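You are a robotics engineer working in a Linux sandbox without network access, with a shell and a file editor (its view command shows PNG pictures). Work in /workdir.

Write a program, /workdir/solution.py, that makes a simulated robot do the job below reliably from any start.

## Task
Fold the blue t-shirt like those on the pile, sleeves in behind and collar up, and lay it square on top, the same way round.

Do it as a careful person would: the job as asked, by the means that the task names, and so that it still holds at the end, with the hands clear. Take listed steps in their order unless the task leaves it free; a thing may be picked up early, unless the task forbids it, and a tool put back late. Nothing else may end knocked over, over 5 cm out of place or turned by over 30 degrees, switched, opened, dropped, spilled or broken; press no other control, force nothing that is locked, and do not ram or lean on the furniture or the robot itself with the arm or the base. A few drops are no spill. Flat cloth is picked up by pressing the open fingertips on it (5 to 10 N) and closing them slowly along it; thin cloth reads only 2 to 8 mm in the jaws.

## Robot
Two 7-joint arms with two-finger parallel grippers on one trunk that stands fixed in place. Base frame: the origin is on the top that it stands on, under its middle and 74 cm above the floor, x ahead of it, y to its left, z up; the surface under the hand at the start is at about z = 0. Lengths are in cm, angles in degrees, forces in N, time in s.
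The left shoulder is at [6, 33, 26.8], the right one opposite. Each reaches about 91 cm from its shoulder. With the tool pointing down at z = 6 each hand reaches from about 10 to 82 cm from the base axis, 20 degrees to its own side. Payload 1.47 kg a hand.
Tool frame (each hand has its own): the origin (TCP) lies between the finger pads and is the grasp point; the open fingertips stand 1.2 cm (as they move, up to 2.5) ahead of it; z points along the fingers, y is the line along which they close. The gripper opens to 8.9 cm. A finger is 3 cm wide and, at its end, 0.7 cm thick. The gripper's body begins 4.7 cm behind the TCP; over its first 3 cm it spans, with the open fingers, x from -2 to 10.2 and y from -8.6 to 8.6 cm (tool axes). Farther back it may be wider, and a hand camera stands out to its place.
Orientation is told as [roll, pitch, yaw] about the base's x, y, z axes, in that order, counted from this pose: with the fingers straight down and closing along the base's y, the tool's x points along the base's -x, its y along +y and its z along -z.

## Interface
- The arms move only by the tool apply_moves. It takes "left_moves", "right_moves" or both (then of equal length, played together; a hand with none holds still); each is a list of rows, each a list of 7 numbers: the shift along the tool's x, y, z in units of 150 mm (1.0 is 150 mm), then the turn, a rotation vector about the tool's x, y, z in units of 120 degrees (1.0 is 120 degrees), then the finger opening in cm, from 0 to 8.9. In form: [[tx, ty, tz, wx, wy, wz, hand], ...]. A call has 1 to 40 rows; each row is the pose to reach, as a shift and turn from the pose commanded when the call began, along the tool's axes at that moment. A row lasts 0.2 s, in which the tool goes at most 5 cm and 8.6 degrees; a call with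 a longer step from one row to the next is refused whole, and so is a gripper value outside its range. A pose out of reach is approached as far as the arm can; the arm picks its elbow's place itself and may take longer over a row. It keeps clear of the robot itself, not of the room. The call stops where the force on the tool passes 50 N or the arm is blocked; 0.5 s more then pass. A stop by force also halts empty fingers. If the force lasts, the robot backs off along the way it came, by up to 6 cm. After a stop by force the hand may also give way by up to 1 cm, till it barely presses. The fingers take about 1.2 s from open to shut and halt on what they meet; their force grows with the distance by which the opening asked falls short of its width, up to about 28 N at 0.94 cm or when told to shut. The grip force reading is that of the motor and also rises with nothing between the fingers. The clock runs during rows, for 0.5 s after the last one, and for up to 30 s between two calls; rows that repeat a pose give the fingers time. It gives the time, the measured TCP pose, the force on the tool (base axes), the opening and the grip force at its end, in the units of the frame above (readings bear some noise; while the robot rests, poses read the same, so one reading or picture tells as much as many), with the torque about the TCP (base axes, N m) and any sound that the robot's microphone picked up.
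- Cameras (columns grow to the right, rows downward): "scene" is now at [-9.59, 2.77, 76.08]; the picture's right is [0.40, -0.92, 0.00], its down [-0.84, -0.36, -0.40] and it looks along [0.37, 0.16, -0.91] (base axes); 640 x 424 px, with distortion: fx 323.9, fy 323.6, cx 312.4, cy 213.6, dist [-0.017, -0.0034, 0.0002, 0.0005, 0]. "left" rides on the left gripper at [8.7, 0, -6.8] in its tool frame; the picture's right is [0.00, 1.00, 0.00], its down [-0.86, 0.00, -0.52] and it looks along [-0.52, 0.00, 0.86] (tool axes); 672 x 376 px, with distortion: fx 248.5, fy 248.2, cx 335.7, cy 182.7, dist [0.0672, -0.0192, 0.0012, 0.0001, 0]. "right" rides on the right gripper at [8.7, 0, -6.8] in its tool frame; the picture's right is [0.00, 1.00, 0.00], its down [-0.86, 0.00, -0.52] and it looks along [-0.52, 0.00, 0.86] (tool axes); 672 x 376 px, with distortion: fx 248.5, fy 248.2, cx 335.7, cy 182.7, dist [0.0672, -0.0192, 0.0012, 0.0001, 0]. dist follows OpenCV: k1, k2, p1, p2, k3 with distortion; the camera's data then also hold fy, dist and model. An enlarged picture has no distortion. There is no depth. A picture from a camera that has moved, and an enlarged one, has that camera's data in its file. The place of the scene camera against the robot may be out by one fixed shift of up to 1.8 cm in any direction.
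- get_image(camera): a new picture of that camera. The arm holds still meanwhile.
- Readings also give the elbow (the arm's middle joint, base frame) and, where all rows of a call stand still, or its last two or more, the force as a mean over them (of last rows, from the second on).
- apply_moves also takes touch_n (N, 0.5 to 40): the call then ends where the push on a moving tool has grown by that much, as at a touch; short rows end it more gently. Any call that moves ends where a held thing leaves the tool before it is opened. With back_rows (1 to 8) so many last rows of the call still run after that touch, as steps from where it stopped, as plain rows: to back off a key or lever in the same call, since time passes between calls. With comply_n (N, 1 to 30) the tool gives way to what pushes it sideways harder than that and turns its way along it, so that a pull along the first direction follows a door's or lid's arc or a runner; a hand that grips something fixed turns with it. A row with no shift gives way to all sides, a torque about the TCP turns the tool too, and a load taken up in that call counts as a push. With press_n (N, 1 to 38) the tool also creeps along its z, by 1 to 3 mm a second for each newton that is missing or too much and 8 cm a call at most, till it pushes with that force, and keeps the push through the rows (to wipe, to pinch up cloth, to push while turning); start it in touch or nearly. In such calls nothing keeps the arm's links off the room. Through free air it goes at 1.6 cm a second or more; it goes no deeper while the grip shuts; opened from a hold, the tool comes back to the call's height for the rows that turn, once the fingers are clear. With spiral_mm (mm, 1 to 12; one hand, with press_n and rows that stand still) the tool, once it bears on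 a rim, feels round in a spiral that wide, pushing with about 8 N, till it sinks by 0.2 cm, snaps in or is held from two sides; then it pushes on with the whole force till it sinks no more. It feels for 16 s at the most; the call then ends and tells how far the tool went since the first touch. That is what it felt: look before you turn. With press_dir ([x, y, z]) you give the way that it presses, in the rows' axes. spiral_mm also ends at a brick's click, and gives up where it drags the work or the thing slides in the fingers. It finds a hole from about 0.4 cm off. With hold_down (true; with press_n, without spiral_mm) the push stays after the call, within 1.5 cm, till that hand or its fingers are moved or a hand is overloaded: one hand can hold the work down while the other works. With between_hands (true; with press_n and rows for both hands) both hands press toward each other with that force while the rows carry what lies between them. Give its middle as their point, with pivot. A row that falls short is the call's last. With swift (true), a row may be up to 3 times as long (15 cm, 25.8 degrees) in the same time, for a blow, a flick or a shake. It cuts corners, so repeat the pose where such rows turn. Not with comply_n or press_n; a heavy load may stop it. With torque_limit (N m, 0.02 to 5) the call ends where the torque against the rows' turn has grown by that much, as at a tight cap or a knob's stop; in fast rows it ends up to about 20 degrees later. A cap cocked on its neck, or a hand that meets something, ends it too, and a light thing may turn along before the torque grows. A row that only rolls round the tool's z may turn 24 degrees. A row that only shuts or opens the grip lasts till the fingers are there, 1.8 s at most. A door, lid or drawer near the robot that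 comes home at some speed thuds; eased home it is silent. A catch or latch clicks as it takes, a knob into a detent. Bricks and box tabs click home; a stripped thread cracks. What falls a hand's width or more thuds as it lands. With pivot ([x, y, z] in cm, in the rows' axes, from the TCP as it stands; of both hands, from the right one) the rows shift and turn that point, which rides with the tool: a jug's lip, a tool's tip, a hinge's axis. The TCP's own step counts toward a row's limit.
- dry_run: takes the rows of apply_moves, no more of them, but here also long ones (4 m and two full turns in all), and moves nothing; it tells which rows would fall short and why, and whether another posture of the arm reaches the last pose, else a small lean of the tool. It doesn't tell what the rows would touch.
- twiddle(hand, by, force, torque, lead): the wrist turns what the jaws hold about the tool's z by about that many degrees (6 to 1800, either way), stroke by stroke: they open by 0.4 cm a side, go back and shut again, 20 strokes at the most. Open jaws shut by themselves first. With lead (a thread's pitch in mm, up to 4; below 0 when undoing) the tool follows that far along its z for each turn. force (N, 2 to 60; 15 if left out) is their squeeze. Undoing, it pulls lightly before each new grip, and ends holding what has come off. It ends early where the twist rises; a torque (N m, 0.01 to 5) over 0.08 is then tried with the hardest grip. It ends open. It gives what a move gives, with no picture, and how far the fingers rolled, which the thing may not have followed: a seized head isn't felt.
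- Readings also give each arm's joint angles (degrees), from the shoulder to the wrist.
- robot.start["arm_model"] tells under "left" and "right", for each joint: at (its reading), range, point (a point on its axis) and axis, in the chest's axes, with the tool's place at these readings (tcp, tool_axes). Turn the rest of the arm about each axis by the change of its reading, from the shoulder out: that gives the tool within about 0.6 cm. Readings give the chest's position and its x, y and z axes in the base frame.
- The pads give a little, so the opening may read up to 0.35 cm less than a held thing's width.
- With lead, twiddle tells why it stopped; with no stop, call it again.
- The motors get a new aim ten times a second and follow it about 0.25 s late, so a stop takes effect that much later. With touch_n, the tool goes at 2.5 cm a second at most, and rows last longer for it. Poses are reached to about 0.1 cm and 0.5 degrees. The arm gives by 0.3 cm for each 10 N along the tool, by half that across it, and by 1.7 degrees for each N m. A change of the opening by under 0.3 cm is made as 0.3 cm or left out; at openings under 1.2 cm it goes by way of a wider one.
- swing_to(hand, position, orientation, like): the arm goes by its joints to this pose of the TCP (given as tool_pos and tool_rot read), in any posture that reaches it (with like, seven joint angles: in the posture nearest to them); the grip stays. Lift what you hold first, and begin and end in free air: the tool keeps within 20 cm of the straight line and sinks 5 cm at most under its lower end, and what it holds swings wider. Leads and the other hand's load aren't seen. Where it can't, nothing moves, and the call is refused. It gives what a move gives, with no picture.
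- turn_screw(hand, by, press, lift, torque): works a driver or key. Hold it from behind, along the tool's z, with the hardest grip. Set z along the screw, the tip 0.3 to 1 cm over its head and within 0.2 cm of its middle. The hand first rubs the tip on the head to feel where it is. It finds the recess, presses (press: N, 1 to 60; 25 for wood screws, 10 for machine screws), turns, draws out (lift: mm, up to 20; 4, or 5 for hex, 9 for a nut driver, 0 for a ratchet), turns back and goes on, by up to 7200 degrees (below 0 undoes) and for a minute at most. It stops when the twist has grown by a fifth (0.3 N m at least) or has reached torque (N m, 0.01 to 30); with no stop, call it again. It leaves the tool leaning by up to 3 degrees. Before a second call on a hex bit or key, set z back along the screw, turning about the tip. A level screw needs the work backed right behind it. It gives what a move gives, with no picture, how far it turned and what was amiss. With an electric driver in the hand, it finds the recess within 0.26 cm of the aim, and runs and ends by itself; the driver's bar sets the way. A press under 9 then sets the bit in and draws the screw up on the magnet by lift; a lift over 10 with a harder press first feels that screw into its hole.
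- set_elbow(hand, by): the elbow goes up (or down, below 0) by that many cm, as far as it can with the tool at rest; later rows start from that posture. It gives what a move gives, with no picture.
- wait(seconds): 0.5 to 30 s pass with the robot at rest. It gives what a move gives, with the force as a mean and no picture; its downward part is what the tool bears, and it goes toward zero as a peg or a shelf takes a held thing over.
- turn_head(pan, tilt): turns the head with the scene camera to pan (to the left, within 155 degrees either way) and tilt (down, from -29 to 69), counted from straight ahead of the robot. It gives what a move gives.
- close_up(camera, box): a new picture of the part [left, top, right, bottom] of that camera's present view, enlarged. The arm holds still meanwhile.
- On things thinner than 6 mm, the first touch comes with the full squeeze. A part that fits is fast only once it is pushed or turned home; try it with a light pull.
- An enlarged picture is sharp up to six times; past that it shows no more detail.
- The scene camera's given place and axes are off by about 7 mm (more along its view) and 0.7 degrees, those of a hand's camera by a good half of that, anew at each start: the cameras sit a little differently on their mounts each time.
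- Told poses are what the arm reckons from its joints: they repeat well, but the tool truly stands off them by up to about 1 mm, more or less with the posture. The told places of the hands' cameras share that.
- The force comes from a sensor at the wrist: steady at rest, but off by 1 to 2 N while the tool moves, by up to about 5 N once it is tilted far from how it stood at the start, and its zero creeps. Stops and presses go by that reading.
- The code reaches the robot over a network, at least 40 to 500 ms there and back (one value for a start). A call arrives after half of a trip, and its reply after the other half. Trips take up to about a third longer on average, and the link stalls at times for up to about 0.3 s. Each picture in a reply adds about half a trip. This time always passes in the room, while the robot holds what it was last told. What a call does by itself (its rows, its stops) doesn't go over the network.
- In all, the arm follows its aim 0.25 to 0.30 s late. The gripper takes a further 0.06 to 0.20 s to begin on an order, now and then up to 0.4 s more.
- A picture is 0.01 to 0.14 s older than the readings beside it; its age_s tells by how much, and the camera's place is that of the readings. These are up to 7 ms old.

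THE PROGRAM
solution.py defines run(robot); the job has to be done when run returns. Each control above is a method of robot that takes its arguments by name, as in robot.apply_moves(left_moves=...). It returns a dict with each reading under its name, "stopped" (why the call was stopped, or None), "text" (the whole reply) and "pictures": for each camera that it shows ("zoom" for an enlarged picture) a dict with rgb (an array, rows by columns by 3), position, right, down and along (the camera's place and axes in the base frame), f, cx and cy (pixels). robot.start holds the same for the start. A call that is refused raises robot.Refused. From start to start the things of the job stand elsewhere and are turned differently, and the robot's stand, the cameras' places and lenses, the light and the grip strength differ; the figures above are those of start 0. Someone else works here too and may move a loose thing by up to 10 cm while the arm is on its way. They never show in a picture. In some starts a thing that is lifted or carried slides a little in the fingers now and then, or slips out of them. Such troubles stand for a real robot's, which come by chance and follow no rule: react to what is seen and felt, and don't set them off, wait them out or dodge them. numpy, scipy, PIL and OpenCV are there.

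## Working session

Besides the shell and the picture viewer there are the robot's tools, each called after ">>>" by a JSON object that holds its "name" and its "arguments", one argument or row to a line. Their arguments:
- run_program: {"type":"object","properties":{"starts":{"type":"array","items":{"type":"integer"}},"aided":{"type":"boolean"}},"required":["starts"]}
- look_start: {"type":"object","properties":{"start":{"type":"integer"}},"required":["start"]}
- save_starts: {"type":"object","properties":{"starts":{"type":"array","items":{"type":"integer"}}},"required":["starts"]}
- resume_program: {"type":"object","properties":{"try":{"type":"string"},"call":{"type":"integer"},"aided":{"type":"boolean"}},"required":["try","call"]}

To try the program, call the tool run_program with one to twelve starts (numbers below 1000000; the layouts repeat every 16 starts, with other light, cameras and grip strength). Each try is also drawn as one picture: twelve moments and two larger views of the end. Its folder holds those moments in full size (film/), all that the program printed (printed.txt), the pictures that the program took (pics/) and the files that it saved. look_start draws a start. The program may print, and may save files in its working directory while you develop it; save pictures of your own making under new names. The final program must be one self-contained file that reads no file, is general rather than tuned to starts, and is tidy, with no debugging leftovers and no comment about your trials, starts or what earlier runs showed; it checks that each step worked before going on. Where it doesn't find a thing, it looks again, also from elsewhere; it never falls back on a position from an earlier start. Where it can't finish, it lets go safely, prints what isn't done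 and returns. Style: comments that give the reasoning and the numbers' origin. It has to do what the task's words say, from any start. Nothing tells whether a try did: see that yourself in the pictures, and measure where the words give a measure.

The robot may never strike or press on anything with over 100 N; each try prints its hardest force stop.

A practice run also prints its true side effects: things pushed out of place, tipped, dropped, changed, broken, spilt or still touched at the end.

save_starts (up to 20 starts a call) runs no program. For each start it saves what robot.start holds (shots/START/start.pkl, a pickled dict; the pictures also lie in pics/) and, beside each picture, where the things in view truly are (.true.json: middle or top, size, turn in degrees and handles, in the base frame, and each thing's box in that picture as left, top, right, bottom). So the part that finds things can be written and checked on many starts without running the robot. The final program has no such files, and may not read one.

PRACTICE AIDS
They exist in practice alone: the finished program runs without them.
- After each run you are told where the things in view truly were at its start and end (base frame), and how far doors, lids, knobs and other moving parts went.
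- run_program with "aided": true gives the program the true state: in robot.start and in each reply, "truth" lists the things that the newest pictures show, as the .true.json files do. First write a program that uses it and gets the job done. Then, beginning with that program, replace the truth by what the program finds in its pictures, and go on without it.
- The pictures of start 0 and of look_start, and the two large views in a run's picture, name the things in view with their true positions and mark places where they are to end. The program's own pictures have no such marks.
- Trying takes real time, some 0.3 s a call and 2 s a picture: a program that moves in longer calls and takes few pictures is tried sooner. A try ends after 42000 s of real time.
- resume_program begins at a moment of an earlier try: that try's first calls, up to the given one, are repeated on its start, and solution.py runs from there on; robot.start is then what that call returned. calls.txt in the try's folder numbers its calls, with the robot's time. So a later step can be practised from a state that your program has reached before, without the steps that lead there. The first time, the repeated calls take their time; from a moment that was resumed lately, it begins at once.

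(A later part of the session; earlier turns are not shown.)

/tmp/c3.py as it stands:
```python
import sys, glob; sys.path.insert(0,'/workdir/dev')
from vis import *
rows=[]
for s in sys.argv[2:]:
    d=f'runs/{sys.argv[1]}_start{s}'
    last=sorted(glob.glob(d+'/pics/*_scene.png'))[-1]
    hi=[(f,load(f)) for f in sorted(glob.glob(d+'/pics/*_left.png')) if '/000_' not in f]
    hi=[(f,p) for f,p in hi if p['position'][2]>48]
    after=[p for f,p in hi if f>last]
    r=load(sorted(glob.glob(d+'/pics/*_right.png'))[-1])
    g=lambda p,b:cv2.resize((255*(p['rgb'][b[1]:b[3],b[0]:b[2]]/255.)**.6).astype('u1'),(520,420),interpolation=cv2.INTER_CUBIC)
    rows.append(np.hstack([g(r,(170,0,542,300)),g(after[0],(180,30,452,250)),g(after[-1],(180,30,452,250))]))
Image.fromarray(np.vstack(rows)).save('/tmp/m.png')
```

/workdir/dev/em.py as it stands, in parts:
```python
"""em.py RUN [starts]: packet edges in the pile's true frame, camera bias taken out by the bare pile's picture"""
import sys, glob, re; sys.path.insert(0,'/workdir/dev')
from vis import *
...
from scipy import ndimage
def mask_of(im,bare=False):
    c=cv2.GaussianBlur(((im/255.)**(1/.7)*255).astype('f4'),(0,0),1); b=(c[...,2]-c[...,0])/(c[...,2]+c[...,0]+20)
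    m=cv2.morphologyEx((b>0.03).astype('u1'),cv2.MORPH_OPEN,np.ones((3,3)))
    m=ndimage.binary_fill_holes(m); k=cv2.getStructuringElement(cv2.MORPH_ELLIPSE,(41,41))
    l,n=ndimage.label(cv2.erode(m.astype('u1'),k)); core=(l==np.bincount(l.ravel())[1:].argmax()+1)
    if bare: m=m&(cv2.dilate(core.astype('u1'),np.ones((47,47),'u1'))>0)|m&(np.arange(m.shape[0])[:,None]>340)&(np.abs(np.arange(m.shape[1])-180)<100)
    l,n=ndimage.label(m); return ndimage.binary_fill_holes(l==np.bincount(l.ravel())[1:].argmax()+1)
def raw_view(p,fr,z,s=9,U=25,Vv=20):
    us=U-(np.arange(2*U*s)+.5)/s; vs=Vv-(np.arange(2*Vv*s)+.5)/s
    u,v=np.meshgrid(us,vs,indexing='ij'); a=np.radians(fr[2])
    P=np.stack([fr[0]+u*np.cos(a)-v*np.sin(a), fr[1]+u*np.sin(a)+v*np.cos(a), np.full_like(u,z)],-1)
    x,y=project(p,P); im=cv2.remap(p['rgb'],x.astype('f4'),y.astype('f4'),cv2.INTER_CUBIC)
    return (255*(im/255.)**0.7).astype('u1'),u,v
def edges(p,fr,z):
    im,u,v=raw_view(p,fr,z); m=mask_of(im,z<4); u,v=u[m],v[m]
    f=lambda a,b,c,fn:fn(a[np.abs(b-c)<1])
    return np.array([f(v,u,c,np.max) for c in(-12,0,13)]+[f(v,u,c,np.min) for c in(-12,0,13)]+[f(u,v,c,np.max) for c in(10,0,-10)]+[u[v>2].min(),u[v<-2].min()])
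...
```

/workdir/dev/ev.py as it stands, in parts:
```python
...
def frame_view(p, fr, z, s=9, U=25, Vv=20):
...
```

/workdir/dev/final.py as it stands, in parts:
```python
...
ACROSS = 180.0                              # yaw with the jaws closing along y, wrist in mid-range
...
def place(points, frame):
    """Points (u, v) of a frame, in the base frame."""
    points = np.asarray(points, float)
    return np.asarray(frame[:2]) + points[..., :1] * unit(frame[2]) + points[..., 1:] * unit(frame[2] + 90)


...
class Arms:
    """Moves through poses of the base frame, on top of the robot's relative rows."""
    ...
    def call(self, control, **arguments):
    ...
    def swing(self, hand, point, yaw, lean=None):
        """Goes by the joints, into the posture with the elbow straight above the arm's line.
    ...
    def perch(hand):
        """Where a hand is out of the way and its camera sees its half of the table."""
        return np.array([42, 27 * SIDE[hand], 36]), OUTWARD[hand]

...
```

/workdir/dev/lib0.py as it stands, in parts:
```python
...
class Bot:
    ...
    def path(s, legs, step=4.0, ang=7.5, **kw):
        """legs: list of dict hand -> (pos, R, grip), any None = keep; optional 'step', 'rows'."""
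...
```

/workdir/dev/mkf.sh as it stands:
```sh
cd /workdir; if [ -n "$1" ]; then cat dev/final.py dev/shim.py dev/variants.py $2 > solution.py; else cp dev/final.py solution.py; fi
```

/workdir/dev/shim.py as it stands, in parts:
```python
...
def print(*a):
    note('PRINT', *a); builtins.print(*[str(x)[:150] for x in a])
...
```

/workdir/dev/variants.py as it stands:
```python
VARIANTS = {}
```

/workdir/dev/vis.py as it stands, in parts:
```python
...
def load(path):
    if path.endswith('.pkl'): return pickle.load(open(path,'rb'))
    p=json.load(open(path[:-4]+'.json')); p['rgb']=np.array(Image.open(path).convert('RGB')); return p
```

>>> {"name": "run_program", "arguments": {
  "starts": [310004,47605,820006,9607,654408,73609,998410,2411,160012,38413,560014,712015]
}}

```text
start 310004: the program ran to its end; ended at 162 s after 75 calls; force stops 0; side effects: none; picture: runs/064_start310004/film.png
truly, at the start (base frame, cm): blue t-shirt middle [33.6, 11.5, 0.8], its own corners (two of the hem, then the upper outer ends) [[52.2, -6.9, 1.6], [46.1, 28.6, 1.6], [16.4, 36.3, 0.3], [26.3, -3.4, 0.9]], the middle of its top edge [15.9, 4.8, 0.6], 55% lying open; folded blue t-shirt middle [31.3, 64.1, 2.9], turned 95.0 degrees; folded blue t-shirt middle [29.8, 63.0, 0.9], turned 93.0 degrees
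truly, at the end (base frame, cm): blue t-shirt middle [32.5, 63.7, 5.1], its own corners (two of the hem, then the upper outer ends) [[24.9, 55.4, 5.4], [19.6, 66.2, 4.4], [24.3, 58.1, 4.0], [27.3, 67.6, 5.2]], the middle of its top edge [14.4, 62.1, 4.1], 29% lying open
The shirt lies folded on the pile.

start 47605: the program ran to its end; ended at 165 s after 75 calls; force stops 0; side effects: none; picture: runs/064_start47605/film.png
truly, at the start (base frame, cm): blue t-shirt middle [33.3, 12.5, 0.8], its own corners (two of the hem, then the upper outer ends) [[50.9, -6.9, 1.6], [46.6, 28.9, 1.6], [17.4, 38.1, 0.3], [25.2, -2.1, 0.9]], the middle of its top edge [15.3, 6.6, 0.6], 55% lying open; folded blue t-shirt middle [31.6, 62.3, 2.9], turned 85.0 degrees; folded blue t-shirt middle [29.9, 62.6, 0.9], turned 82.0 degrees
truly, at the end (base frame, cm): blue t-shirt middle [33.7, 62.8, 5.0], its own corners (two of the hem, then the upper outer ends) [[22.4, 58.6, 5.4], [23.2, 66.5, 4.4], [25.4, 57.6, 4.1], [27.3, 66.8, 5.0]], the middle of its top edge [15.0, 64.7, 4.1], 31% lying open
The shirt lies folded on the pile.

start 820006: the program ran to its end; ended at 177 s after 75 calls; force stops 0; side effects: none; picture: runs/064_start820006/film.png
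truly, at the start (base frame, cm): blue t-shirt middle [35.1, 8.6, 0.8], its own corners (two of the hem, then the upper outer ends) [[53.8, -9.8, 1.6], [47.5, 25.7, 1.6], [17.8, 33.2, 0.3], [27.9, -6.5, 0.9]], the middle of its top edge [17.5, 1.7, 0.6], 55% lying open; folded blue t-shirt middle [38.4, 62.0, 2.9], turned 94.0 degrees; folded blue t-shirt middle [36.9, 61.2, 0.9], turned 91.0 degrees
truly, at the end (base frame, cm): blue t-shirt middle [38.7, 62.4, 5.1], its own corners (two of the hem, then the upper outer ends) [[29.4, 55.4, 4.5], [26.3, 63.9, 4.3], [31.6, 56.0, 4.0], [34.1, 66.3, 5.0]], the middle of its top edge [20.2, 60.9, 4.1], 29% lying open
The shirt lies folded on the pile.

start 9607: the program ran to its end; ended at 195 s after 90 calls; force stops 0; side effects: none; picture: runs/064_start9607/film.png
truly, at the start (base frame, cm): blue t-shirt middle [32.0, 0.4, 0.8], its own corners (two of the hem, then the upper outer ends) [[50.0, -18.6, 1.6], [45.0, 17.1, 1.6], [15.6, 25.6, 0.3], [24.3, -14.4, 0.9]], the middle of its top edge [14.2, -5.9, 0.6], 55% lying open; folded blue t-shirt middle [29.6, 58.9, 2.9], turned 74.0 degrees
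truly, at the end (base frame, cm): blue t-shirt middle [32.7, 58.0, 5.1], its own corners (two of the hem, then the upper outer ends) [[17.9, 54.7, 4.3], [27.3, 60.6, 5.0], [22.9, 53.5, 4.0], [27.0, 63.4, 4.8]], the middle of its top edge [13.6, 62.6, 4.1], 30% lying open
The shirt lies folded on the pile.

start 654408: the program ran to its end; ended at 198 s after 90 calls; force stops 0; side effects: none; picture: runs/064_start654408/film.png
truly, at the start (base frame, cm): blue t-shirt middle [31.7, -3.1, 0.8], its own corners (two of the hem, then the upper outer ends) [[46.4, -24.8, 1.6], [47.3, 11.2, 1.6], [19.6, 24.4, 0.3], [21.7, -16.4, 0.9]], the middle of its top edge [13.1, -6.4, 0.6], 55% lying open
truly, at the end (base frame, cm): blue t-shirt middle [26.0, 59.6, 5.2], its own corners (two of the hem, then the upper outer ends) [[14.9, 51.1, 4.1], [19.5, 56.9, 4.5], [19.6, 49.9, 4.2], [29.0, 52.0, 5.7]], the middle of its top edge [6.8, 54.9, 4.1], 30% lying open
The shirt lies folded on the pile.

start 73609: the program ran to its end; ended at 155 s after 74 calls; force stops 0; side effects: none; picture: runs/064_start73609/film.png
truly, at the start (base frame, cm): blue t-shirt middle [28.1, -3.6, 0.8], its own corners (two of the hem, then the upper outer ends) [[47.2, -21.6, 1.6], [40.2, 13.8, 1.6], [10.4, 20.7, 0.3], [21.2, -18.7, 0.9]], the middle of its top edge [10.6, -10.8, 0.6], 55% lying open
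truly, at the end (base frame, cm): blue t-shirt middle [37.3, 56.9, 5.2], its own corners (two of the hem, then the upper outer ends) [[28.6, 46.7, 5.3], [29.8, 54.2, 4.5], [29.7, 48.4, 4.1], [30.6, 59.9, 5.0]], the middle of its top edge [18.1, 55.9, 4.1], 29% lying open; folded blue t-shirt middle [34.9, 56.5, 2.9], turned 95.0 degrees
The shirt lies folded on the pile.

start 998410: the program ran to its end; ended at 198 s after 90 calls; force stops 0; side effects: none; picture: runs/064_start998410/film.png
truly, at the start (base frame, cm): blue t-shirt middle [27.5, -4.9, 0.8], its own corners (two of the hem, then the upper outer ends) [[47.8, -21.4, 1.6], [38.3, 13.4, 1.6], [7.9, 18.0, 0.3], [21.7, -20.5, 0.9]], the middle of its top edge [10.6, -13.4, 0.6], 55% lying open
truly, at the end (base frame, cm): blue t-shirt middle [30.9, 57.2, 5.1], its own corners (two of the hem, then the upper outer ends) [[18.1, 51.0, 4.2], [21.5, 57.7, 4.5], [22.6, 50.0, 4.0], [24.4, 61.1, 4.9]], the middle of its top edge [11.9, 56.5, 4.1], 30% lying open
The shirt lies folded on the pile.

start 2411: the program ran to its end; ended at 207 s after 93 calls; force stops 0; side effects: none; picture: runs/064_start2411/film.png
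truly, at the start (base frame, cm): blue t-shirt middle [33.7, 19.1, 0.8], its own corners (two of the hem, then the upper outer ends) [[49.0, -2.1, 1.6], [48.8, 33.9, 1.6], [20.8, 46.3, 0.3], [24.1, 5.5, 0.9]], the middle of its top edge [15.2, 15.3, 0.6], 55% lying open; folded blue t-shirt middle [27.4, 75.0, 2.9], turned 75.0 degrees; folded blue t-shirt middle [25.9, 74.4, 0.9], turned 72.0 degrees
truly, at the end (base frame, cm): blue t-shirt middle [30.5, 75.0, 5.2], its own corners (two of the hem, then the upper outer ends) [[18.0, 74.7, 4.1], [22.2, 78.2, 4.5], [21.2, 71.5, 4.1], [26.7, 79.9, 4.9]], the middle of its top edge [11.2, 78.5, 4.1], 30% lying open
The shirt lies folded on the pile.

start 160012: the program ran to its end; ended at 169 s after 75 calls; force stops 0; side effects: none; picture: runs/064_start160012/film.png
truly, at the start (base frame, cm): blue t-shirt middle [33.2, 7.9, 0.8], its own corners (two of the hem, then the upper outer ends) [[51.7, -10.5, 1.6], [45.7, 25.0, 1.6], [16.0, 32.7, 0.3], [25.9, -7.0, 0.9]], the middle of its top edge [15.5, 1.2, 0.6], 55% lying open
truly, at the end (base frame, cm): blue t-shirt middle [33.8, 61.7, 5.1], its own corners (two of the hem, then the upper outer ends) [[22.5, 53.8, 4.9], [21.7, 62.0, 4.4], [26.5, 54.3, 4.0], [28.0, 65.1, 4.8]], the middle of its top edge [15.3, 57.5, 4.1], 30% lying open
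The shirt lies folded on the pile.

start 38413: the program ran to its end; ended at 172 s after 74 calls; force stops 0; side effects: none; picture: runs/064_start38413/film.png
truly, at the start (base frame, cm): blue t-shirt middle [29.2, -1.8, 0.8], its own corners (two of the hem, then the upper outer ends) [[45.9, -22.0, 1.6], [43.3, 14.0, 1.6], [14.4, 24.5, 0.3], [20.5, -16.0, 0.9]], the middle of its top edge [10.9, -6.9, 0.6], 55% lying open
truly, at the end (base frame, cm): blue t-shirt middle [38.2, 53.6, 5.1], its own corners (two of the hem, then the upper outer ends) [[27.8, 43.8, 4.8], [28.4, 53.5, 4.7], [29.6, 47.1, 4.0], [32.0, 56.4, 5.8]], the middle of its top edge [19.7, 50.8, 4.1], 30% lying open; folded blue t-shirt middle [35.9, 53.0, 2.9], turned 98.0 degrees; folded blue t-shirt middle [34.5, 52.0, 0.9], turned 97.0 degrees
The shirt lies folded on the pile.

start 560014: the program ran to its end; ended at 199 s after 77 calls; force stops 0; side effects: none; picture: runs/064_start560014/film.png
truly, at the start (base frame, cm): blue t-shirt middle [31.8, 17.0, 0.8], its own corners (two of the hem, then the upper outer ends) [[48.0, -3.5, 1.6], [46.3, 32.5, 1.6], [17.7, 43.7, 0.3], [22.8, 3.0, 0.9]], the middle of its top edge [13.4, 12.4, 0.6], 55% lying open; folded blue t-shirt middle [27.2, 70.3, 2.9], turned 112.0 degrees; folded blue t-shirt middle [26.2, 70.0, 0.9], turned 109.0 degrees
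truly, at the end (base frame, cm): blue t-shirt middle [27.7, 71.9, 5.0], its own corners (two of the hem, then the upper outer ends) [[18.7, 59.4, 5.3], [17.9, 68.0, 4.5], [21.9, 63.4, 4.0], [20.6, 74.9, 4.9]], the middle of its top edge [11.3, 63.4, 4.1], 29% lying open
The shirt lies folded on the pile.

start 712015: the program ran to its end; ended at 177 s after 76 calls; force stops 0; side effects: none; picture: runs/064_start712015/film.png
truly, at the start (base frame, cm): blue t-shirt middle [35.0, 10.7, 0.8], its own corners (two of the hem, then the upper outer ends) [[51.3, -9.7, 1.6], [49.4, 26.2, 1.6], [20.8, 37.3, 0.3], [26.0, -3.3, 0.9]], the middle of its top edge [16.7, 6.1, 0.6], 55% lying open; folded blue t-shirt middle [36.6, 67.6, 2.9], turned 80.0 degrees; folded blue t-shirt middle [35.1, 67.5, 0.9], turned 78.0 degrees
truly, at the end (base frame, cm): blue t-shirt middle [38.5, 66.9, 5.1], its own corners (two of the hem, then the upper outer ends) [[26.8, 62.1, 4.5], [29.2, 69.2, 4.5], [29.2, 61.4, 4.0], [33.4, 71.6, 4.9]], the middle of its top edge [19.9, 70.2, 4.1], 30% lying open
The shirt lies folded on the pile.
```

```bash
cd /workdir && rm -f /tmp/m.png /tmp/e.png; python3 dev/eu.py 064 310004 47605 820006 9607 654408 73609 998410 2411 160012 38413 560014 712015 | cut -c1-150
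```

```text
      left n/m/f | right n/m/f | far l/m/r | neck l/r
310004 [ 14.9  14.3  13.1 -13.8 -14.1 -14.5  18.4  17.5  17.7 -18.2 -18.5] LxW 36.2 x 28.2 over 0.6 short 1.2 | end 36.2 x 28.4
47605 [ 15.2  15.2  14.5 -14.3 -13.9 -14.1  19.3  18.8  18.4 -18.6 -18.6] LxW 37.4 x 29.0 over 0.9 short 0.4 | end 37.6 x 29.0
820006 [ 13.8  13.7  13.1 -13.9 -13.7 -13.6  18.1  17.1  17.1 -18.2 -18.1] LxW 35.5 x 27.3 over -0.4 short 1.5 | end 35.5 x 27.3
9607 [ 13.3  13.8  13.6 -14.5 -13.7 -13.6  19.7  19.3  18.2 -17.7 -17.4] LxW 36.6 x 27.5 over 1.1 short 1.2 | end 36.4 x 27.5
654408 [ 13.5  13.5  12.9 -14.1 -14.2 -14.5  19.7  19.4  18.9 -17.9 -18.2] LxW 37.4 x 27.6 over 1.1 short 1.4 | end 37.2 x 27.6
73609 no packet ValueError('zero-size array to reduction operation maximum which has no identity')
998410 [ 14.5  14.1  13.1 -13.6 -13.6 -14.3  20.4  18.8  18.1 -17.9 -17.9] LxW 37.0 x 27.7 over 1.8 short 1.2 | end 36.9 x 27.6
2411 [ 14.2  14.4  14.1 -13.9 -13.6 -13.9  18.1  17.8  17.2 -18.6 -18.3] LxW 36.1 x 28.0 over 0.1 short 1.4 | end 36.2 x 28.0
160012 [ 14.1  13.6  13.3 -14.2 -13.8 -13.8  18.1  17.8  17.9 -18.4 -17.7] LxW 36.0 x 27.6 over -0.1 short 1.0 | end 36.1 x 27.5
38413 [ 14.6  14.5  14.2 -14.3 -14.5 -14.6  20.1  19.4  18.9 -18.1 -18.3] LxW 37.6 x 28.9 over 1.5 short 0.5 | end 37.6 x 28.9
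560014 [ 14.2  14.1  13.6 -14.2 -13.8 -13.9  18.8  18.2  17.7 -18.3 -17.7] LxW 36.2 x 27.9 over 0.2 short 0.9 | end 35.8 x 27.9
712015 [ 13.6  13.7  13.2 -13.9 -14.2 -14.5  19.8  18.6  18.3 -17.9 -17.8] LxW 36.8 x 27.7 over 1.2 short 1.1 | end 36.9 x 27.8
mean [ 14.2  14.1  13.5 -14.1 -13.9 -14.1  19.1  18.4  18.0 -18.2 -18.0] 
sd   [0.6 0.5 0.5 0.2 0.3 0.4 0.8 0.8 0.6 0.3 0.3] 
bare [ 14.1  13.7  13.3 -13.8 -13.7 -13.5  17.7  17.8  17.4 -17.4 -17.3]
```

View /tmp/m.png

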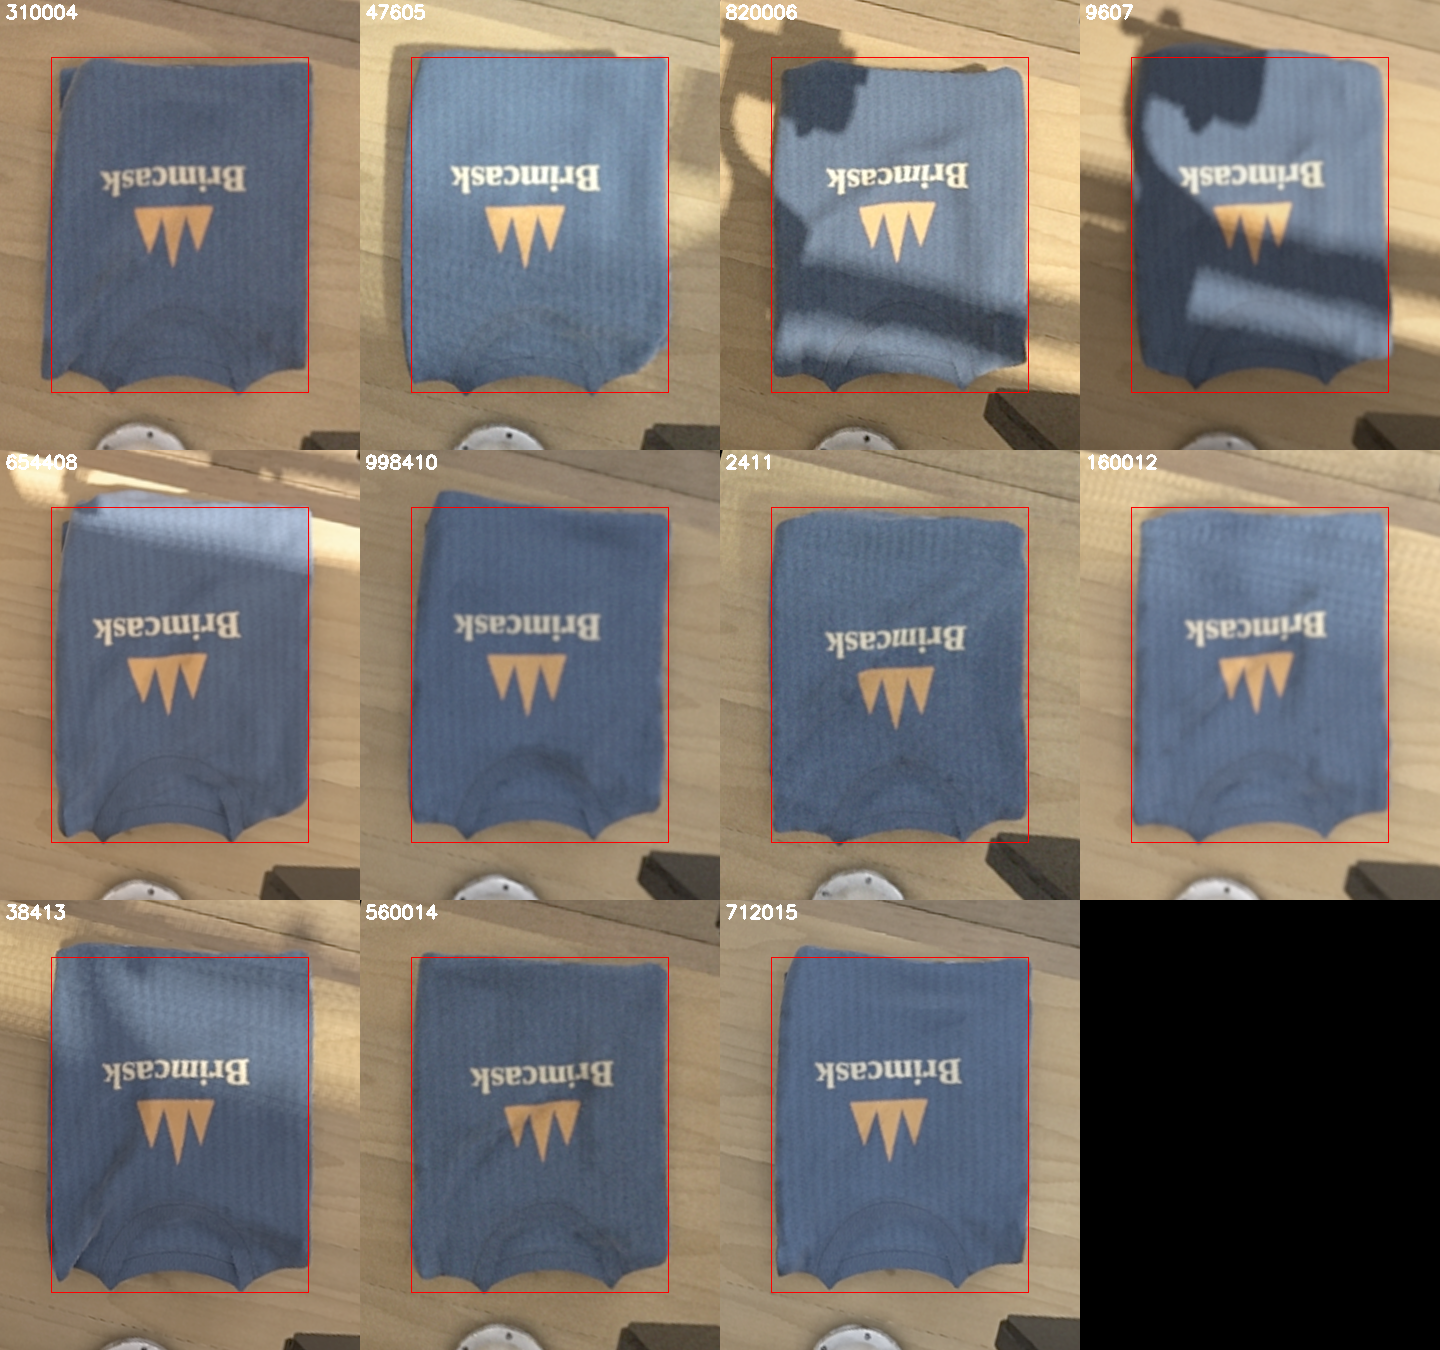

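```bash
cd /workdir && sed -i 's/m=cv2.morphologyEx((b>0.03)/m=cv2.morphologyEx((b>THRESH[0])/; s/^def mask_of/THRESH=[float(__import__("os").environ.get("TH",0.03))]\ndef mask_of/' dev/em.py; for t in 0.03 0.08 0.12; do TH=$t python3 dev/eu.py 064 73609 998410 38413 2>&1 | sed -n 2,4p | cut -c1-150; done; rm -f /tmp/m.png; python3 /tmp/c3.py 064 73609 998410 38413
```

```text
73609 no packet ValueError('zero-size array to reduction operation maximum which has no identity')
998410 [ 14.5  14.1  13.1 -13.6 -13.6 -14.3  20.4  18.8  18.1 -17.9 -17.9] LxW 37.0 x 27.7 over 1.8 short 1.2 | end 36.9 x 27.6
38413 [ 14.6  14.5  14.2 -14.3 -14.5 -14.6  20.1  19.4  18.9 -18.1 -18.3] LxW 37.6 x 28.9 over 1.5 short 0.5 | end 37.6 x 28.9
73609 no packet ValueError('zero-size array to reduction operation maximum which has no identity')
998410 [ 14.4  13.9  12.8 -13.5 -13.5 -14.3  20.3  18.7  17.9 -17.8 -17.8] LxW 36.8 x 27.5 over 1.7 short 1.5 | end 36.7 x 27.4
38413 [ 14.5  14.4  14.1 -14.3 -14.4 -14.5  19.9  19.3  18.8 -17.9 -18.2] LxW 37.4 x 28.7 over 1.3 short 0.7 | end 37.4 x 28.7
73609 no packet ValueError('zero-size array to reduction operation maximum which has no identity')
998410 [ 14.3  13.8  12.7 -13.4 -13.4 -14.2  20.3  18.7  17.8 -17.7 -17.7] LxW 36.7 x 27.3 over 1.7 short 1.6 | end 36.5 x 27.2
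38413 [ 14.5  14.4  13.9 -14.2 -14.3 -14.4  19.9  19.3  18.7 -17.8 -18.1] LxW 37.3 x 28.6 over 1.3 short 0.8 | end 37.3 x 28.5
```

View /tmp/m.png

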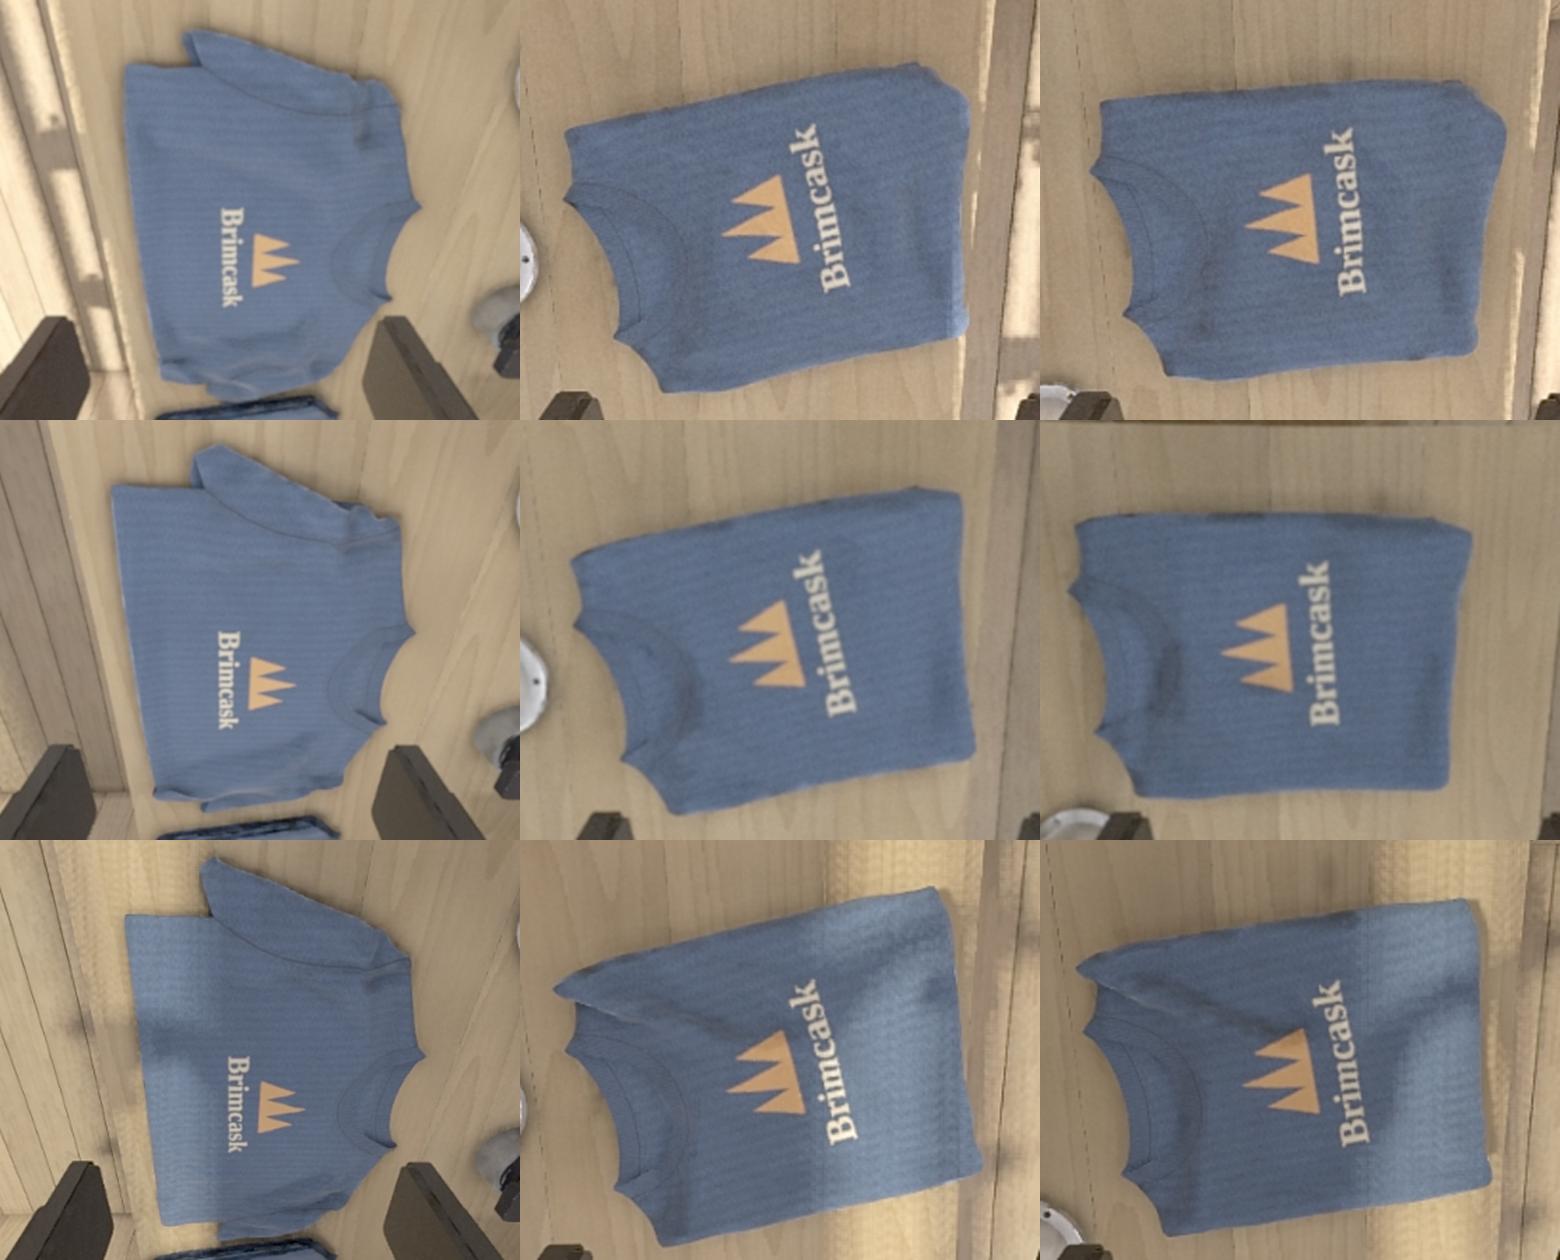

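```bash
cd /workdir && for r in 064_start998410 064_start73609 063_start211; do python3 - <<E
c=[l.split() for l in open('runs/$r/calls.txt')]
s=''.join({'apply_moves':'m','get_image':'I'}.get(l[3],'s') for l in c)
k=s.rindex('IIImmI')+6; k=s.index('I',k)+1; k=s.index('I',k)
print('$r',s,c[k])
E
done
cat > dev/res3.py <<'E'


# ---- dev: measure the packet from straight above its edges
def run(robot):
    A = Arms(robot); fr = np.array([38.0, 35.8, 13.0])
    for side in (1, -1):
        for uv in ((19.5, 9), (0, 0), (-14, 0)):
            x, y = place(uv, fr)
            try:
                A.swing('left', (max(x, 34), y - 5.5 * side, 30 if uv[0] > 0 else 42), ACROSS + 90 * side, (0, 19 * side))
                r = A.call('get_image', camera='left'); print(side, uv, r['pictures']['left']['position'])
                for t in r.get('truth', []): print('  ', {k: v for k, v in t.items() if k != 'box'})
            except Trouble as t: print(t)
    A.swing('left', *A.perch('left'))
    A.swing('right', (52, -2, 14), 90, (0, 35))
    for c in ('right', 'scene'):
        r = A.call('get_image', camera=c)
        for t in r.get('truth', []): print('  ', {k: v for k, v in t.items() if k != 'box'})
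E
cat dev/final.py dev/res3.py > solution.py
```

```text
064_start998410 sssIIImImmmmmmIIImImmmmsmImmmIIIsIsmmmmmsIsmmmmmsIsImsIIImmImmmImmmmmssIsmmmmmsIsmmmmmsIms ['72', '159.2', 's', 'get_image']
064_start73609 sssIIImImmmmmmIIImImmmmsmImmmIIIsIsmmmmmsIsImsIIImmImmmImmmmmssIsmmmmmsIms ['64', '132.9', 's', 'get_image']
063_start211 sssIIImImmmmmmIIImImmmmsmImmmIIIsIsmmmmmsIsImsIIImmImmmImmmmmssIsmmmmmsIms ['64', '147.6', 's', 'get_image']
```

>>> {"name": "resume_program", "arguments": {
  "try": "064_start998410",
  "call": 72,
  "aided": true
}}

```text
start 998410: the program ran to its end; ended at 181 s after 16 calls; force stops 0; side effects: staff pile was pushed out of place; picture: runs/065_start998410/film.png
truly, at the start (base frame, cm): blue t-shirt middle [27.5, -4.9, 0.8], its own corners (two of the hem, then the upper outer ends) [[47.8, -21.4, 1.6], [38.3, 13.4, 1.6], [7.9, 18.0, 0.3], [21.7, -20.5, 0.9]], the middle of its top edge [10.6, -13.4, 0.6], 55% lying open
truly, at the end (base frame, cm): blue t-shirt middle [40.1, 36.4, 5.1], its own corners (two of the hem, then the upper outer ends) [[28.5, 28.1, 4.2], [30.7, 35.3, 4.5], [33.1, 27.9, 4.0], [33.0, 39.2, 4.9]], the middle of its top edge [21.5, 32.4, 4.1], 30% lying open; folded blue t-shirt middle [37.9, 35.5, 2.9], turned 103.0 degrees; folded blue t-shirt middle [36.6, 35.1, 0.9], turned 101.0 degrees
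entre': [36.6, 35.1, 0.9], 'size': [28.6, 37.2, 2.0], 'yaw': 101.0, 'tilt': 0, 'foot_top_z': [-0.4, 2.2]}
-1 (0, 0) [38.04 35.39 51.23]
   {'name': 'blue t-shirt', 'centre': [40.1, 36.4, 5.1], 'corners': [[58.6, 26.6, 5.2], [54.9, 51.2, 6.9], [18.6, 45.3, 5.5], [26.1, 19.1, 5.0]], 'top_z': 8.0, 'own_corners': [[28.5, 28.1, 4.2], [30.7, 35.3, 4.5], [33.1, 27.9, 4.0], [33.0, 39.2, 4.9]], 'lies_open': 0.3, 'neck': [21.5, 32.4, 4.1]}
   {'name': 'folded blue t-shirt', 'centre': [37.9, 35.5, 2.9], 'size': [28.6, 37.2, 2.0], 'yaw': 103.0, 'tilt': 0, 'foot_top_z': [2.0, 3.9]}
   {'name': 'folded blue t-shirt', 'centre': [36.6, 35.1, 0.9], 'size': [28.6, 37.2, 2.0], 'yaw': 101.0, 'tilt': 0, 'foot_top_z': [-0.4, 2.2]}
-1 (-14, 0) [34.08 32.18 51.25]
   {'name': 'blue t-shirt', 'centre': [40.1, 36.4, 5.1], 'corners': [[58.6, 26.6, 5.2], [54.9, 51.2, 6.9], [18.6, 45.3, 5.5], [26.1, 19.1, 5.0]], 'top_z': 8.0, 'own_corners': [[28.5, 28.1, 4.2], [30.7, 35.3, 4.5], [33.1, 27.9, 4.0], [33.0, 39.2, 4.9]], 'lies_open': 0.3, 'neck': [21.5, 32.4, 4.1]}
   {'name': 'folded blue t-shirt', 'centre': [37.9, 35.5, 2.9], 'size': [28.6, 37.2, 2.0], 'yaw': 103.0, 'tilt': 0, 'foot_top_z': [2.0, 3.9]}
   {'name': 'folded blue t-shirt', 'centre': [36.6, 35.1, 0.9], 'size': [28.6, 37.2, 2.0], 'yaw': 101.0, 'tilt': 0, 'foot_top_z': [-0.4, 2.2]}
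   {'name': 'blue t-shirt', 'centre': [40.1, 36.4, 5.1], 'corners': [[58.6, 26.6, 5.2], [54.9, 51.2, 6.9], [18.6, 45.3, 5.5], [26.1, 19.1, 5.0]], 'top_z': 8.0, 'own_corners': [[28.5, 28.1, 4.2], [30.7, 35.3, 4.5], [33.1, 27.9, 4.0], [33.0, 39.2, 4.9]], 'lies_open': 0.3, 'neck': [21.5, 32.4, 4.1]}
   {'name': 'folded blue t-shirt', 'centre': [37.9, 35.5, 2.9], 'size': [28.6, 37.2, 2.0], 'yaw': 103.0, 'tilt': 0, 'foot_top_z': [2.0, 3.9]}
   {'name': 'folded blue t-shirt', 'centre': [36.6, 35.1, 0.9], 'size': [28.6, 37.2, 2.0], 'yaw': 101.0, 'tilt': 0, 'foot_top_z': [-0.4, 2.2]}
   {'name': 'blue t-shirt', 'centre': [40.1, 36.4, 5.1], 'corners': [[58.6, 26.6, 5.2], [54.9, 51.2, 6.9], [18.6, 45.3, 5.5], [26.1, 19.1, 5.0]], 'top_z': 8.0, 'own_corners': [[28.5, 28.1, 4.2], [30.7, 35.3, 4.5], [33.1, 27.9, 4.0], [33.0, 39.2, 4.9]], 'lies_open': 0.3, 'neck': [21.5, 32.4, 4.1]}
   {'name': 'folded blue t-shirt', 'centre': [37.9, 35.5, 2.9], 'size': [28.6, 37.2, 2.0], 'yaw': 103.0, 'tilt': 0, 'foot_top_z': [2.0, 3.9]}
   {'name': 'folded blue t-shirt', 'centre': [36.6, 35.1, 0.9], 'size': [28.6, 37.2, 2.0], 'yaw': 101.0, 'tilt': 0, 'foot_top_z': [-0.4, 2.2]}
```

>>> {"name": "resume_program", "arguments": {
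  "try": "064_start73609",
  "call": 64,
  "aided": true
}}

```text
start 73609: the program ran to its end; ended at 154 s after 16 calls; force stops 0; side effects: staff pile was pushed out of place; picture: runs/066_start73609/film.png
truly, at the start (base frame, cm): blue t-shirt middle [28.1, -3.6, 0.8], its own corners (two of the hem, then the upper outer ends) [[47.2, -21.6, 1.6], [40.2, 13.8, 1.6], [10.4, 20.7, 0.3], [21.2, -18.7, 0.9]], the middle of its top edge [10.6, -10.8, 0.6], 55% lying open
truly, at the end (base frame, cm): blue t-shirt middle [40.5, 36.3, 5.2], its own corners (two of the hem, then the upper outer ends) [[33.2, 25.0, 5.3], [33.4, 32.6, 4.5], [34.1, 26.8, 4.1], [33.4, 38.4, 5.0]], the middle of its top edge [21.7, 32.8, 4.1], 29% lying open; folded blue t-shirt middle [38.1, 35.7, 2.9], turned 103.0 degrees; folded blue t-shirt middle [36.7, 35.1, 0.9], turned 100.0 degrees
e': [36.7, 35.1, 0.9], 'size': [28.6, 37.2, 2.0], 'yaw': 100.0, 'tilt': 0, 'foot_top_z': [-0.4, 2.2]}
-1 (0, 0) [37.85 35.32 51.22]
   {'name': 'blue t-shirt', 'centre': [40.5, 36.3, 5.2], 'corners': [[58.3, 27.1, 5.3], [53.5, 51.1, 6.2], [18.8, 45.8, 4.9], [26.5, 19.5, 5.3]], 'top_z': 8.5, 'own_corners': [[33.2, 25.0, 5.3], [33.4, 32.6, 4.5], [34.1, 26.8, 4.1], [33.4, 38.4, 5.0]], 'lies_open': 0.29, 'neck': [21.7, 32.8, 4.1]}
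   {'name': 'folded blue t-shirt', 'centre': [38.1, 35.7, 2.9], 'size': [28.6, 37.2, 2.0], 'yaw': 103.0, 'tilt': 0, 'foot_top_z': [2.0, 3.9]}
   {'name': 'folded blue t-shirt', 'centre': [36.7, 35.1, 0.9], 'size': [28.6, 37.2, 2.0], 'yaw': 100.0, 'tilt': 0, 'foot_top_z': [-0.4, 2.2]}
-1 (-14, 0) [33.85 32.12 51.2 ]
   {'name': 'blue t-shirt', 'centre': [40.5, 36.3, 5.2], 'corners': [[58.3, 27.1, 5.3], [53.5, 51.1, 6.2], [18.8, 45.8, 4.9], [26.5, 19.5, 5.3]], 'top_z': 8.5, 'own_corners': [[33.2, 25.0, 5.3], [33.4, 32.6, 4.5], [34.1, 26.8, 4.1], [33.4, 38.4, 5.0]], 'lies_open': 0.29, 'neck': [21.7, 32.8, 4.1]}
   {'name': 'folded blue t-shirt', 'centre': [38.1, 35.7, 2.9], 'size': [28.6, 37.2, 2.0], 'yaw': 103.0, 'tilt': 0, 'foot_top_z': [2.0, 3.9]}
   {'name': 'folded blue t-shirt', 'centre': [36.7, 35.1, 0.9], 'size': [28.6, 37.2, 2.0], 'yaw': 100.0, 'tilt': 0, 'foot_top_z': [-0.4, 2.2]}
   {'name': 'blue t-shirt', 'centre': [40.5, 36.3, 5.2], 'corners': [[58.3, 27.1, 5.3], [53.5, 51.1, 6.2], [18.8, 45.8, 4.9], [26.5, 19.5, 5.3]], 'top_z': 8.5, 'own_corners': [[33.2, 25.0, 5.3], [33.4, 32.6, 4.5], [34.1, 26.8, 4.1], [33.4, 38.4, 5.0]], 'lies_open': 0.29, 'neck': [21.7, 32.8, 4.1]}
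   {'name': 'folded blue t-shirt', 'centre': [38.1, 35.7, 2.9], 'size': [28.6, 37.2, 2.0], 'yaw': 103.0, 'tilt': 0, 'foot_top_z': [2.0, 3.9]}
   {'name': 'folded blue t-shirt', 'centre': [36.7, 35.1, 0.9], 'size': [28.6, 37.2, 2.0], 'yaw': 100.0, 'tilt': 0, 'foot_top_z': [-0.4, 2.2]}
   {'name': 'blue t-shirt', 'centre': [40.5, 36.3, 5.2], 'corners': [[58.3, 27.1, 5.3], [53.5, 51.1, 6.2], [18.8, 45.8, 4.9], [26.5, 19.5, 5.3]], 'top_z': 8.5, 'own_corners': [[33.2, 25.0, 5.3], [33.4, 32.6, 4.5], [34.1, 26.8, 4.1], [33.4, 38.4, 5.0]], 'lies_open': 0.29, 'neck': [21.7, 32.8, 4.1]}
   {'name': 'folded blue t-shirt', 'centre': [38.1, 35.7, 2.9], 'size': [28.6, 37.2, 2.0], 'yaw': 103.0, 'tilt': 0, 'foot_top_z': [2.0, 3.9]}
   {'name': 'folded blue t-shirt', 'centre': [36.7, 35.1, 0.9], 'size': [28.6, 37.2, 2.0], 'yaw': 100.0, 'tilt': 0, 'foot_top_z': [-0.4, 2.2]}
```

```bash
cd /workdir && sh dev/mkf.sh; md5sum solution.py; ls runs/065*/pics runs/066*/pics | grep png | tr '\n' ' '
```

```text
4e5b2b0a6558fcc4a88bec5fc1dedc7a  solution.py
093_left.png 096_left.png 098_left.png 100_left.png 103_left.png 105_left.png 107_left.png 111_right.png 112_scene.png 083_left.png 086_left.png 088_left.png 090_left.png 093_left.png 095_left.png 097_left.png 101_right.png 102_scene.png 
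```

```bash
cd /workdir && cat > /tmp/c4.py <<'E'
import sys, glob; sys.path.insert(0,'/workdir/dev')
from vis import *
from em import edges, raw_view, mask_of
from ev import frame_view
np.set_printoptions(precision=1,suppress=True,linewidth=200,floatmode='fixed'); rows=[]
for d,fr in (('065_start998410',(37.9,35.5,13)),('066_start73609',(38.1,35.7,13))):
    L=[load(f) for f in sorted(glob.glob(f'runs/{d}/pics/*_left.png'))]; ims=[]
    for i in (1,4):
        im,u,v=raw_view(L[i],fr,6.0); m=mask_of(im)
        print(d,np.round(L[i]['position'],1),np.array([u[m&(np.abs(v-c)<1)].max() for c in (12,10,8,5,0,-5,-10)]))
        ims.append(frame_view(L[i],fr,6.0))
    for i in (2,5): print('  mid',edges(L[i],fr,5.5))
    r=load(glob.glob(f'runs/{d}/pics/*_right.png')[0])
    ims.append(cv2.resize((255*(r['rgb'][40:290,150:560]/255.)**.6).astype('u1'),(738,450),interpolation=cv2.INTER_CUBIC))
    rows.append(np.hstack(ims))
Image.fromarray(np.vstack(rows)).save('/tmp/m.png')
E
rm -f /tmp/m.png; python3 /tmp/c4.py; grep -h '^true' runs/03[6-9]*/log.txt 2>/dev/null | grep -o "'top_z': [0-9.]*" | awk '{print $2}' | sort -n | tr '\n' ' '
```

```text
065_start998410 [55.1 49.5 39.2] [20.2 20.3 20.3 19.8 19.3 18.8 18.5]
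7.2 7.2 7.4 7.4 7.5 7.6 7.6 7.7 7.7 7.8 8.0 8.0 8.0 8.1 8.2 8.2 8.2 8.4 8.5 8.5 8.7 8.8 9.0 9.7 Traceback (most recent call last):
  File "/tmp/c4.py", line 10, in <module>
    print(d,np.round(L[i]['position'],1),np.array([u[m&(np.abs(v-c)<1)].max() for c in (12,10,8,5,0,-5,-10)]))
                                                   ~~~~~~~~~~~~~~~~~~~~~~~~^^
    return umr_maximum(a, axis, None, out, keepdims, initial, where)
ValueError: zero-size array to reduction operation maximum which has no identity
```

View /tmp/m.png

```text
The path /tmp/m.png does not exist. Please provide a valid path.
```

```bash
cd /workdir && sed -i 's/.max() for c in (12,10/.max(initial=0) for c in (12,10/' /tmp/c4.py; rm -f /tmp/m.png; python3 /tmp/c4.py
```

```text
065_start998410 [55.1 49.5 39.2] [20.2 20.3 20.3 19.8 19.3 18.8 18.5]
065_start998410 [55.0 48.5 39.3] [19.9 19.9 19.9 19.5 18.9 18.5  0.0]
  mid [ 14.3  13.9  13.3 -13.6 -13.6 -14.1  20.7  19.2  18.7 -18.1 -17.7]
  mid [ 14.5  14.3  13.4 -13.5 -13.5 -13.9  20.5  18.9  18.5 -18.2 -17.9]
066_start73609 [55.0 49.4 39.2] [18.1 19.6 19.7 19.6 18.7 17.9 17.4]
066_start73609 [54.9 48.4 39.2] [18.3 19.8 20.2 20.1 19.2 18.3  0.0]
  mid [ 14.5  14.2  13.6 -13.7 -13.6 -13.7  21.1  19.1  17.6 -18.7 -18.3]
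  mid [ 14.1  13.8  13.4 -14.1 -13.9 -14.1  21.3  19.5  18.2 -18.2 -17.9]
```

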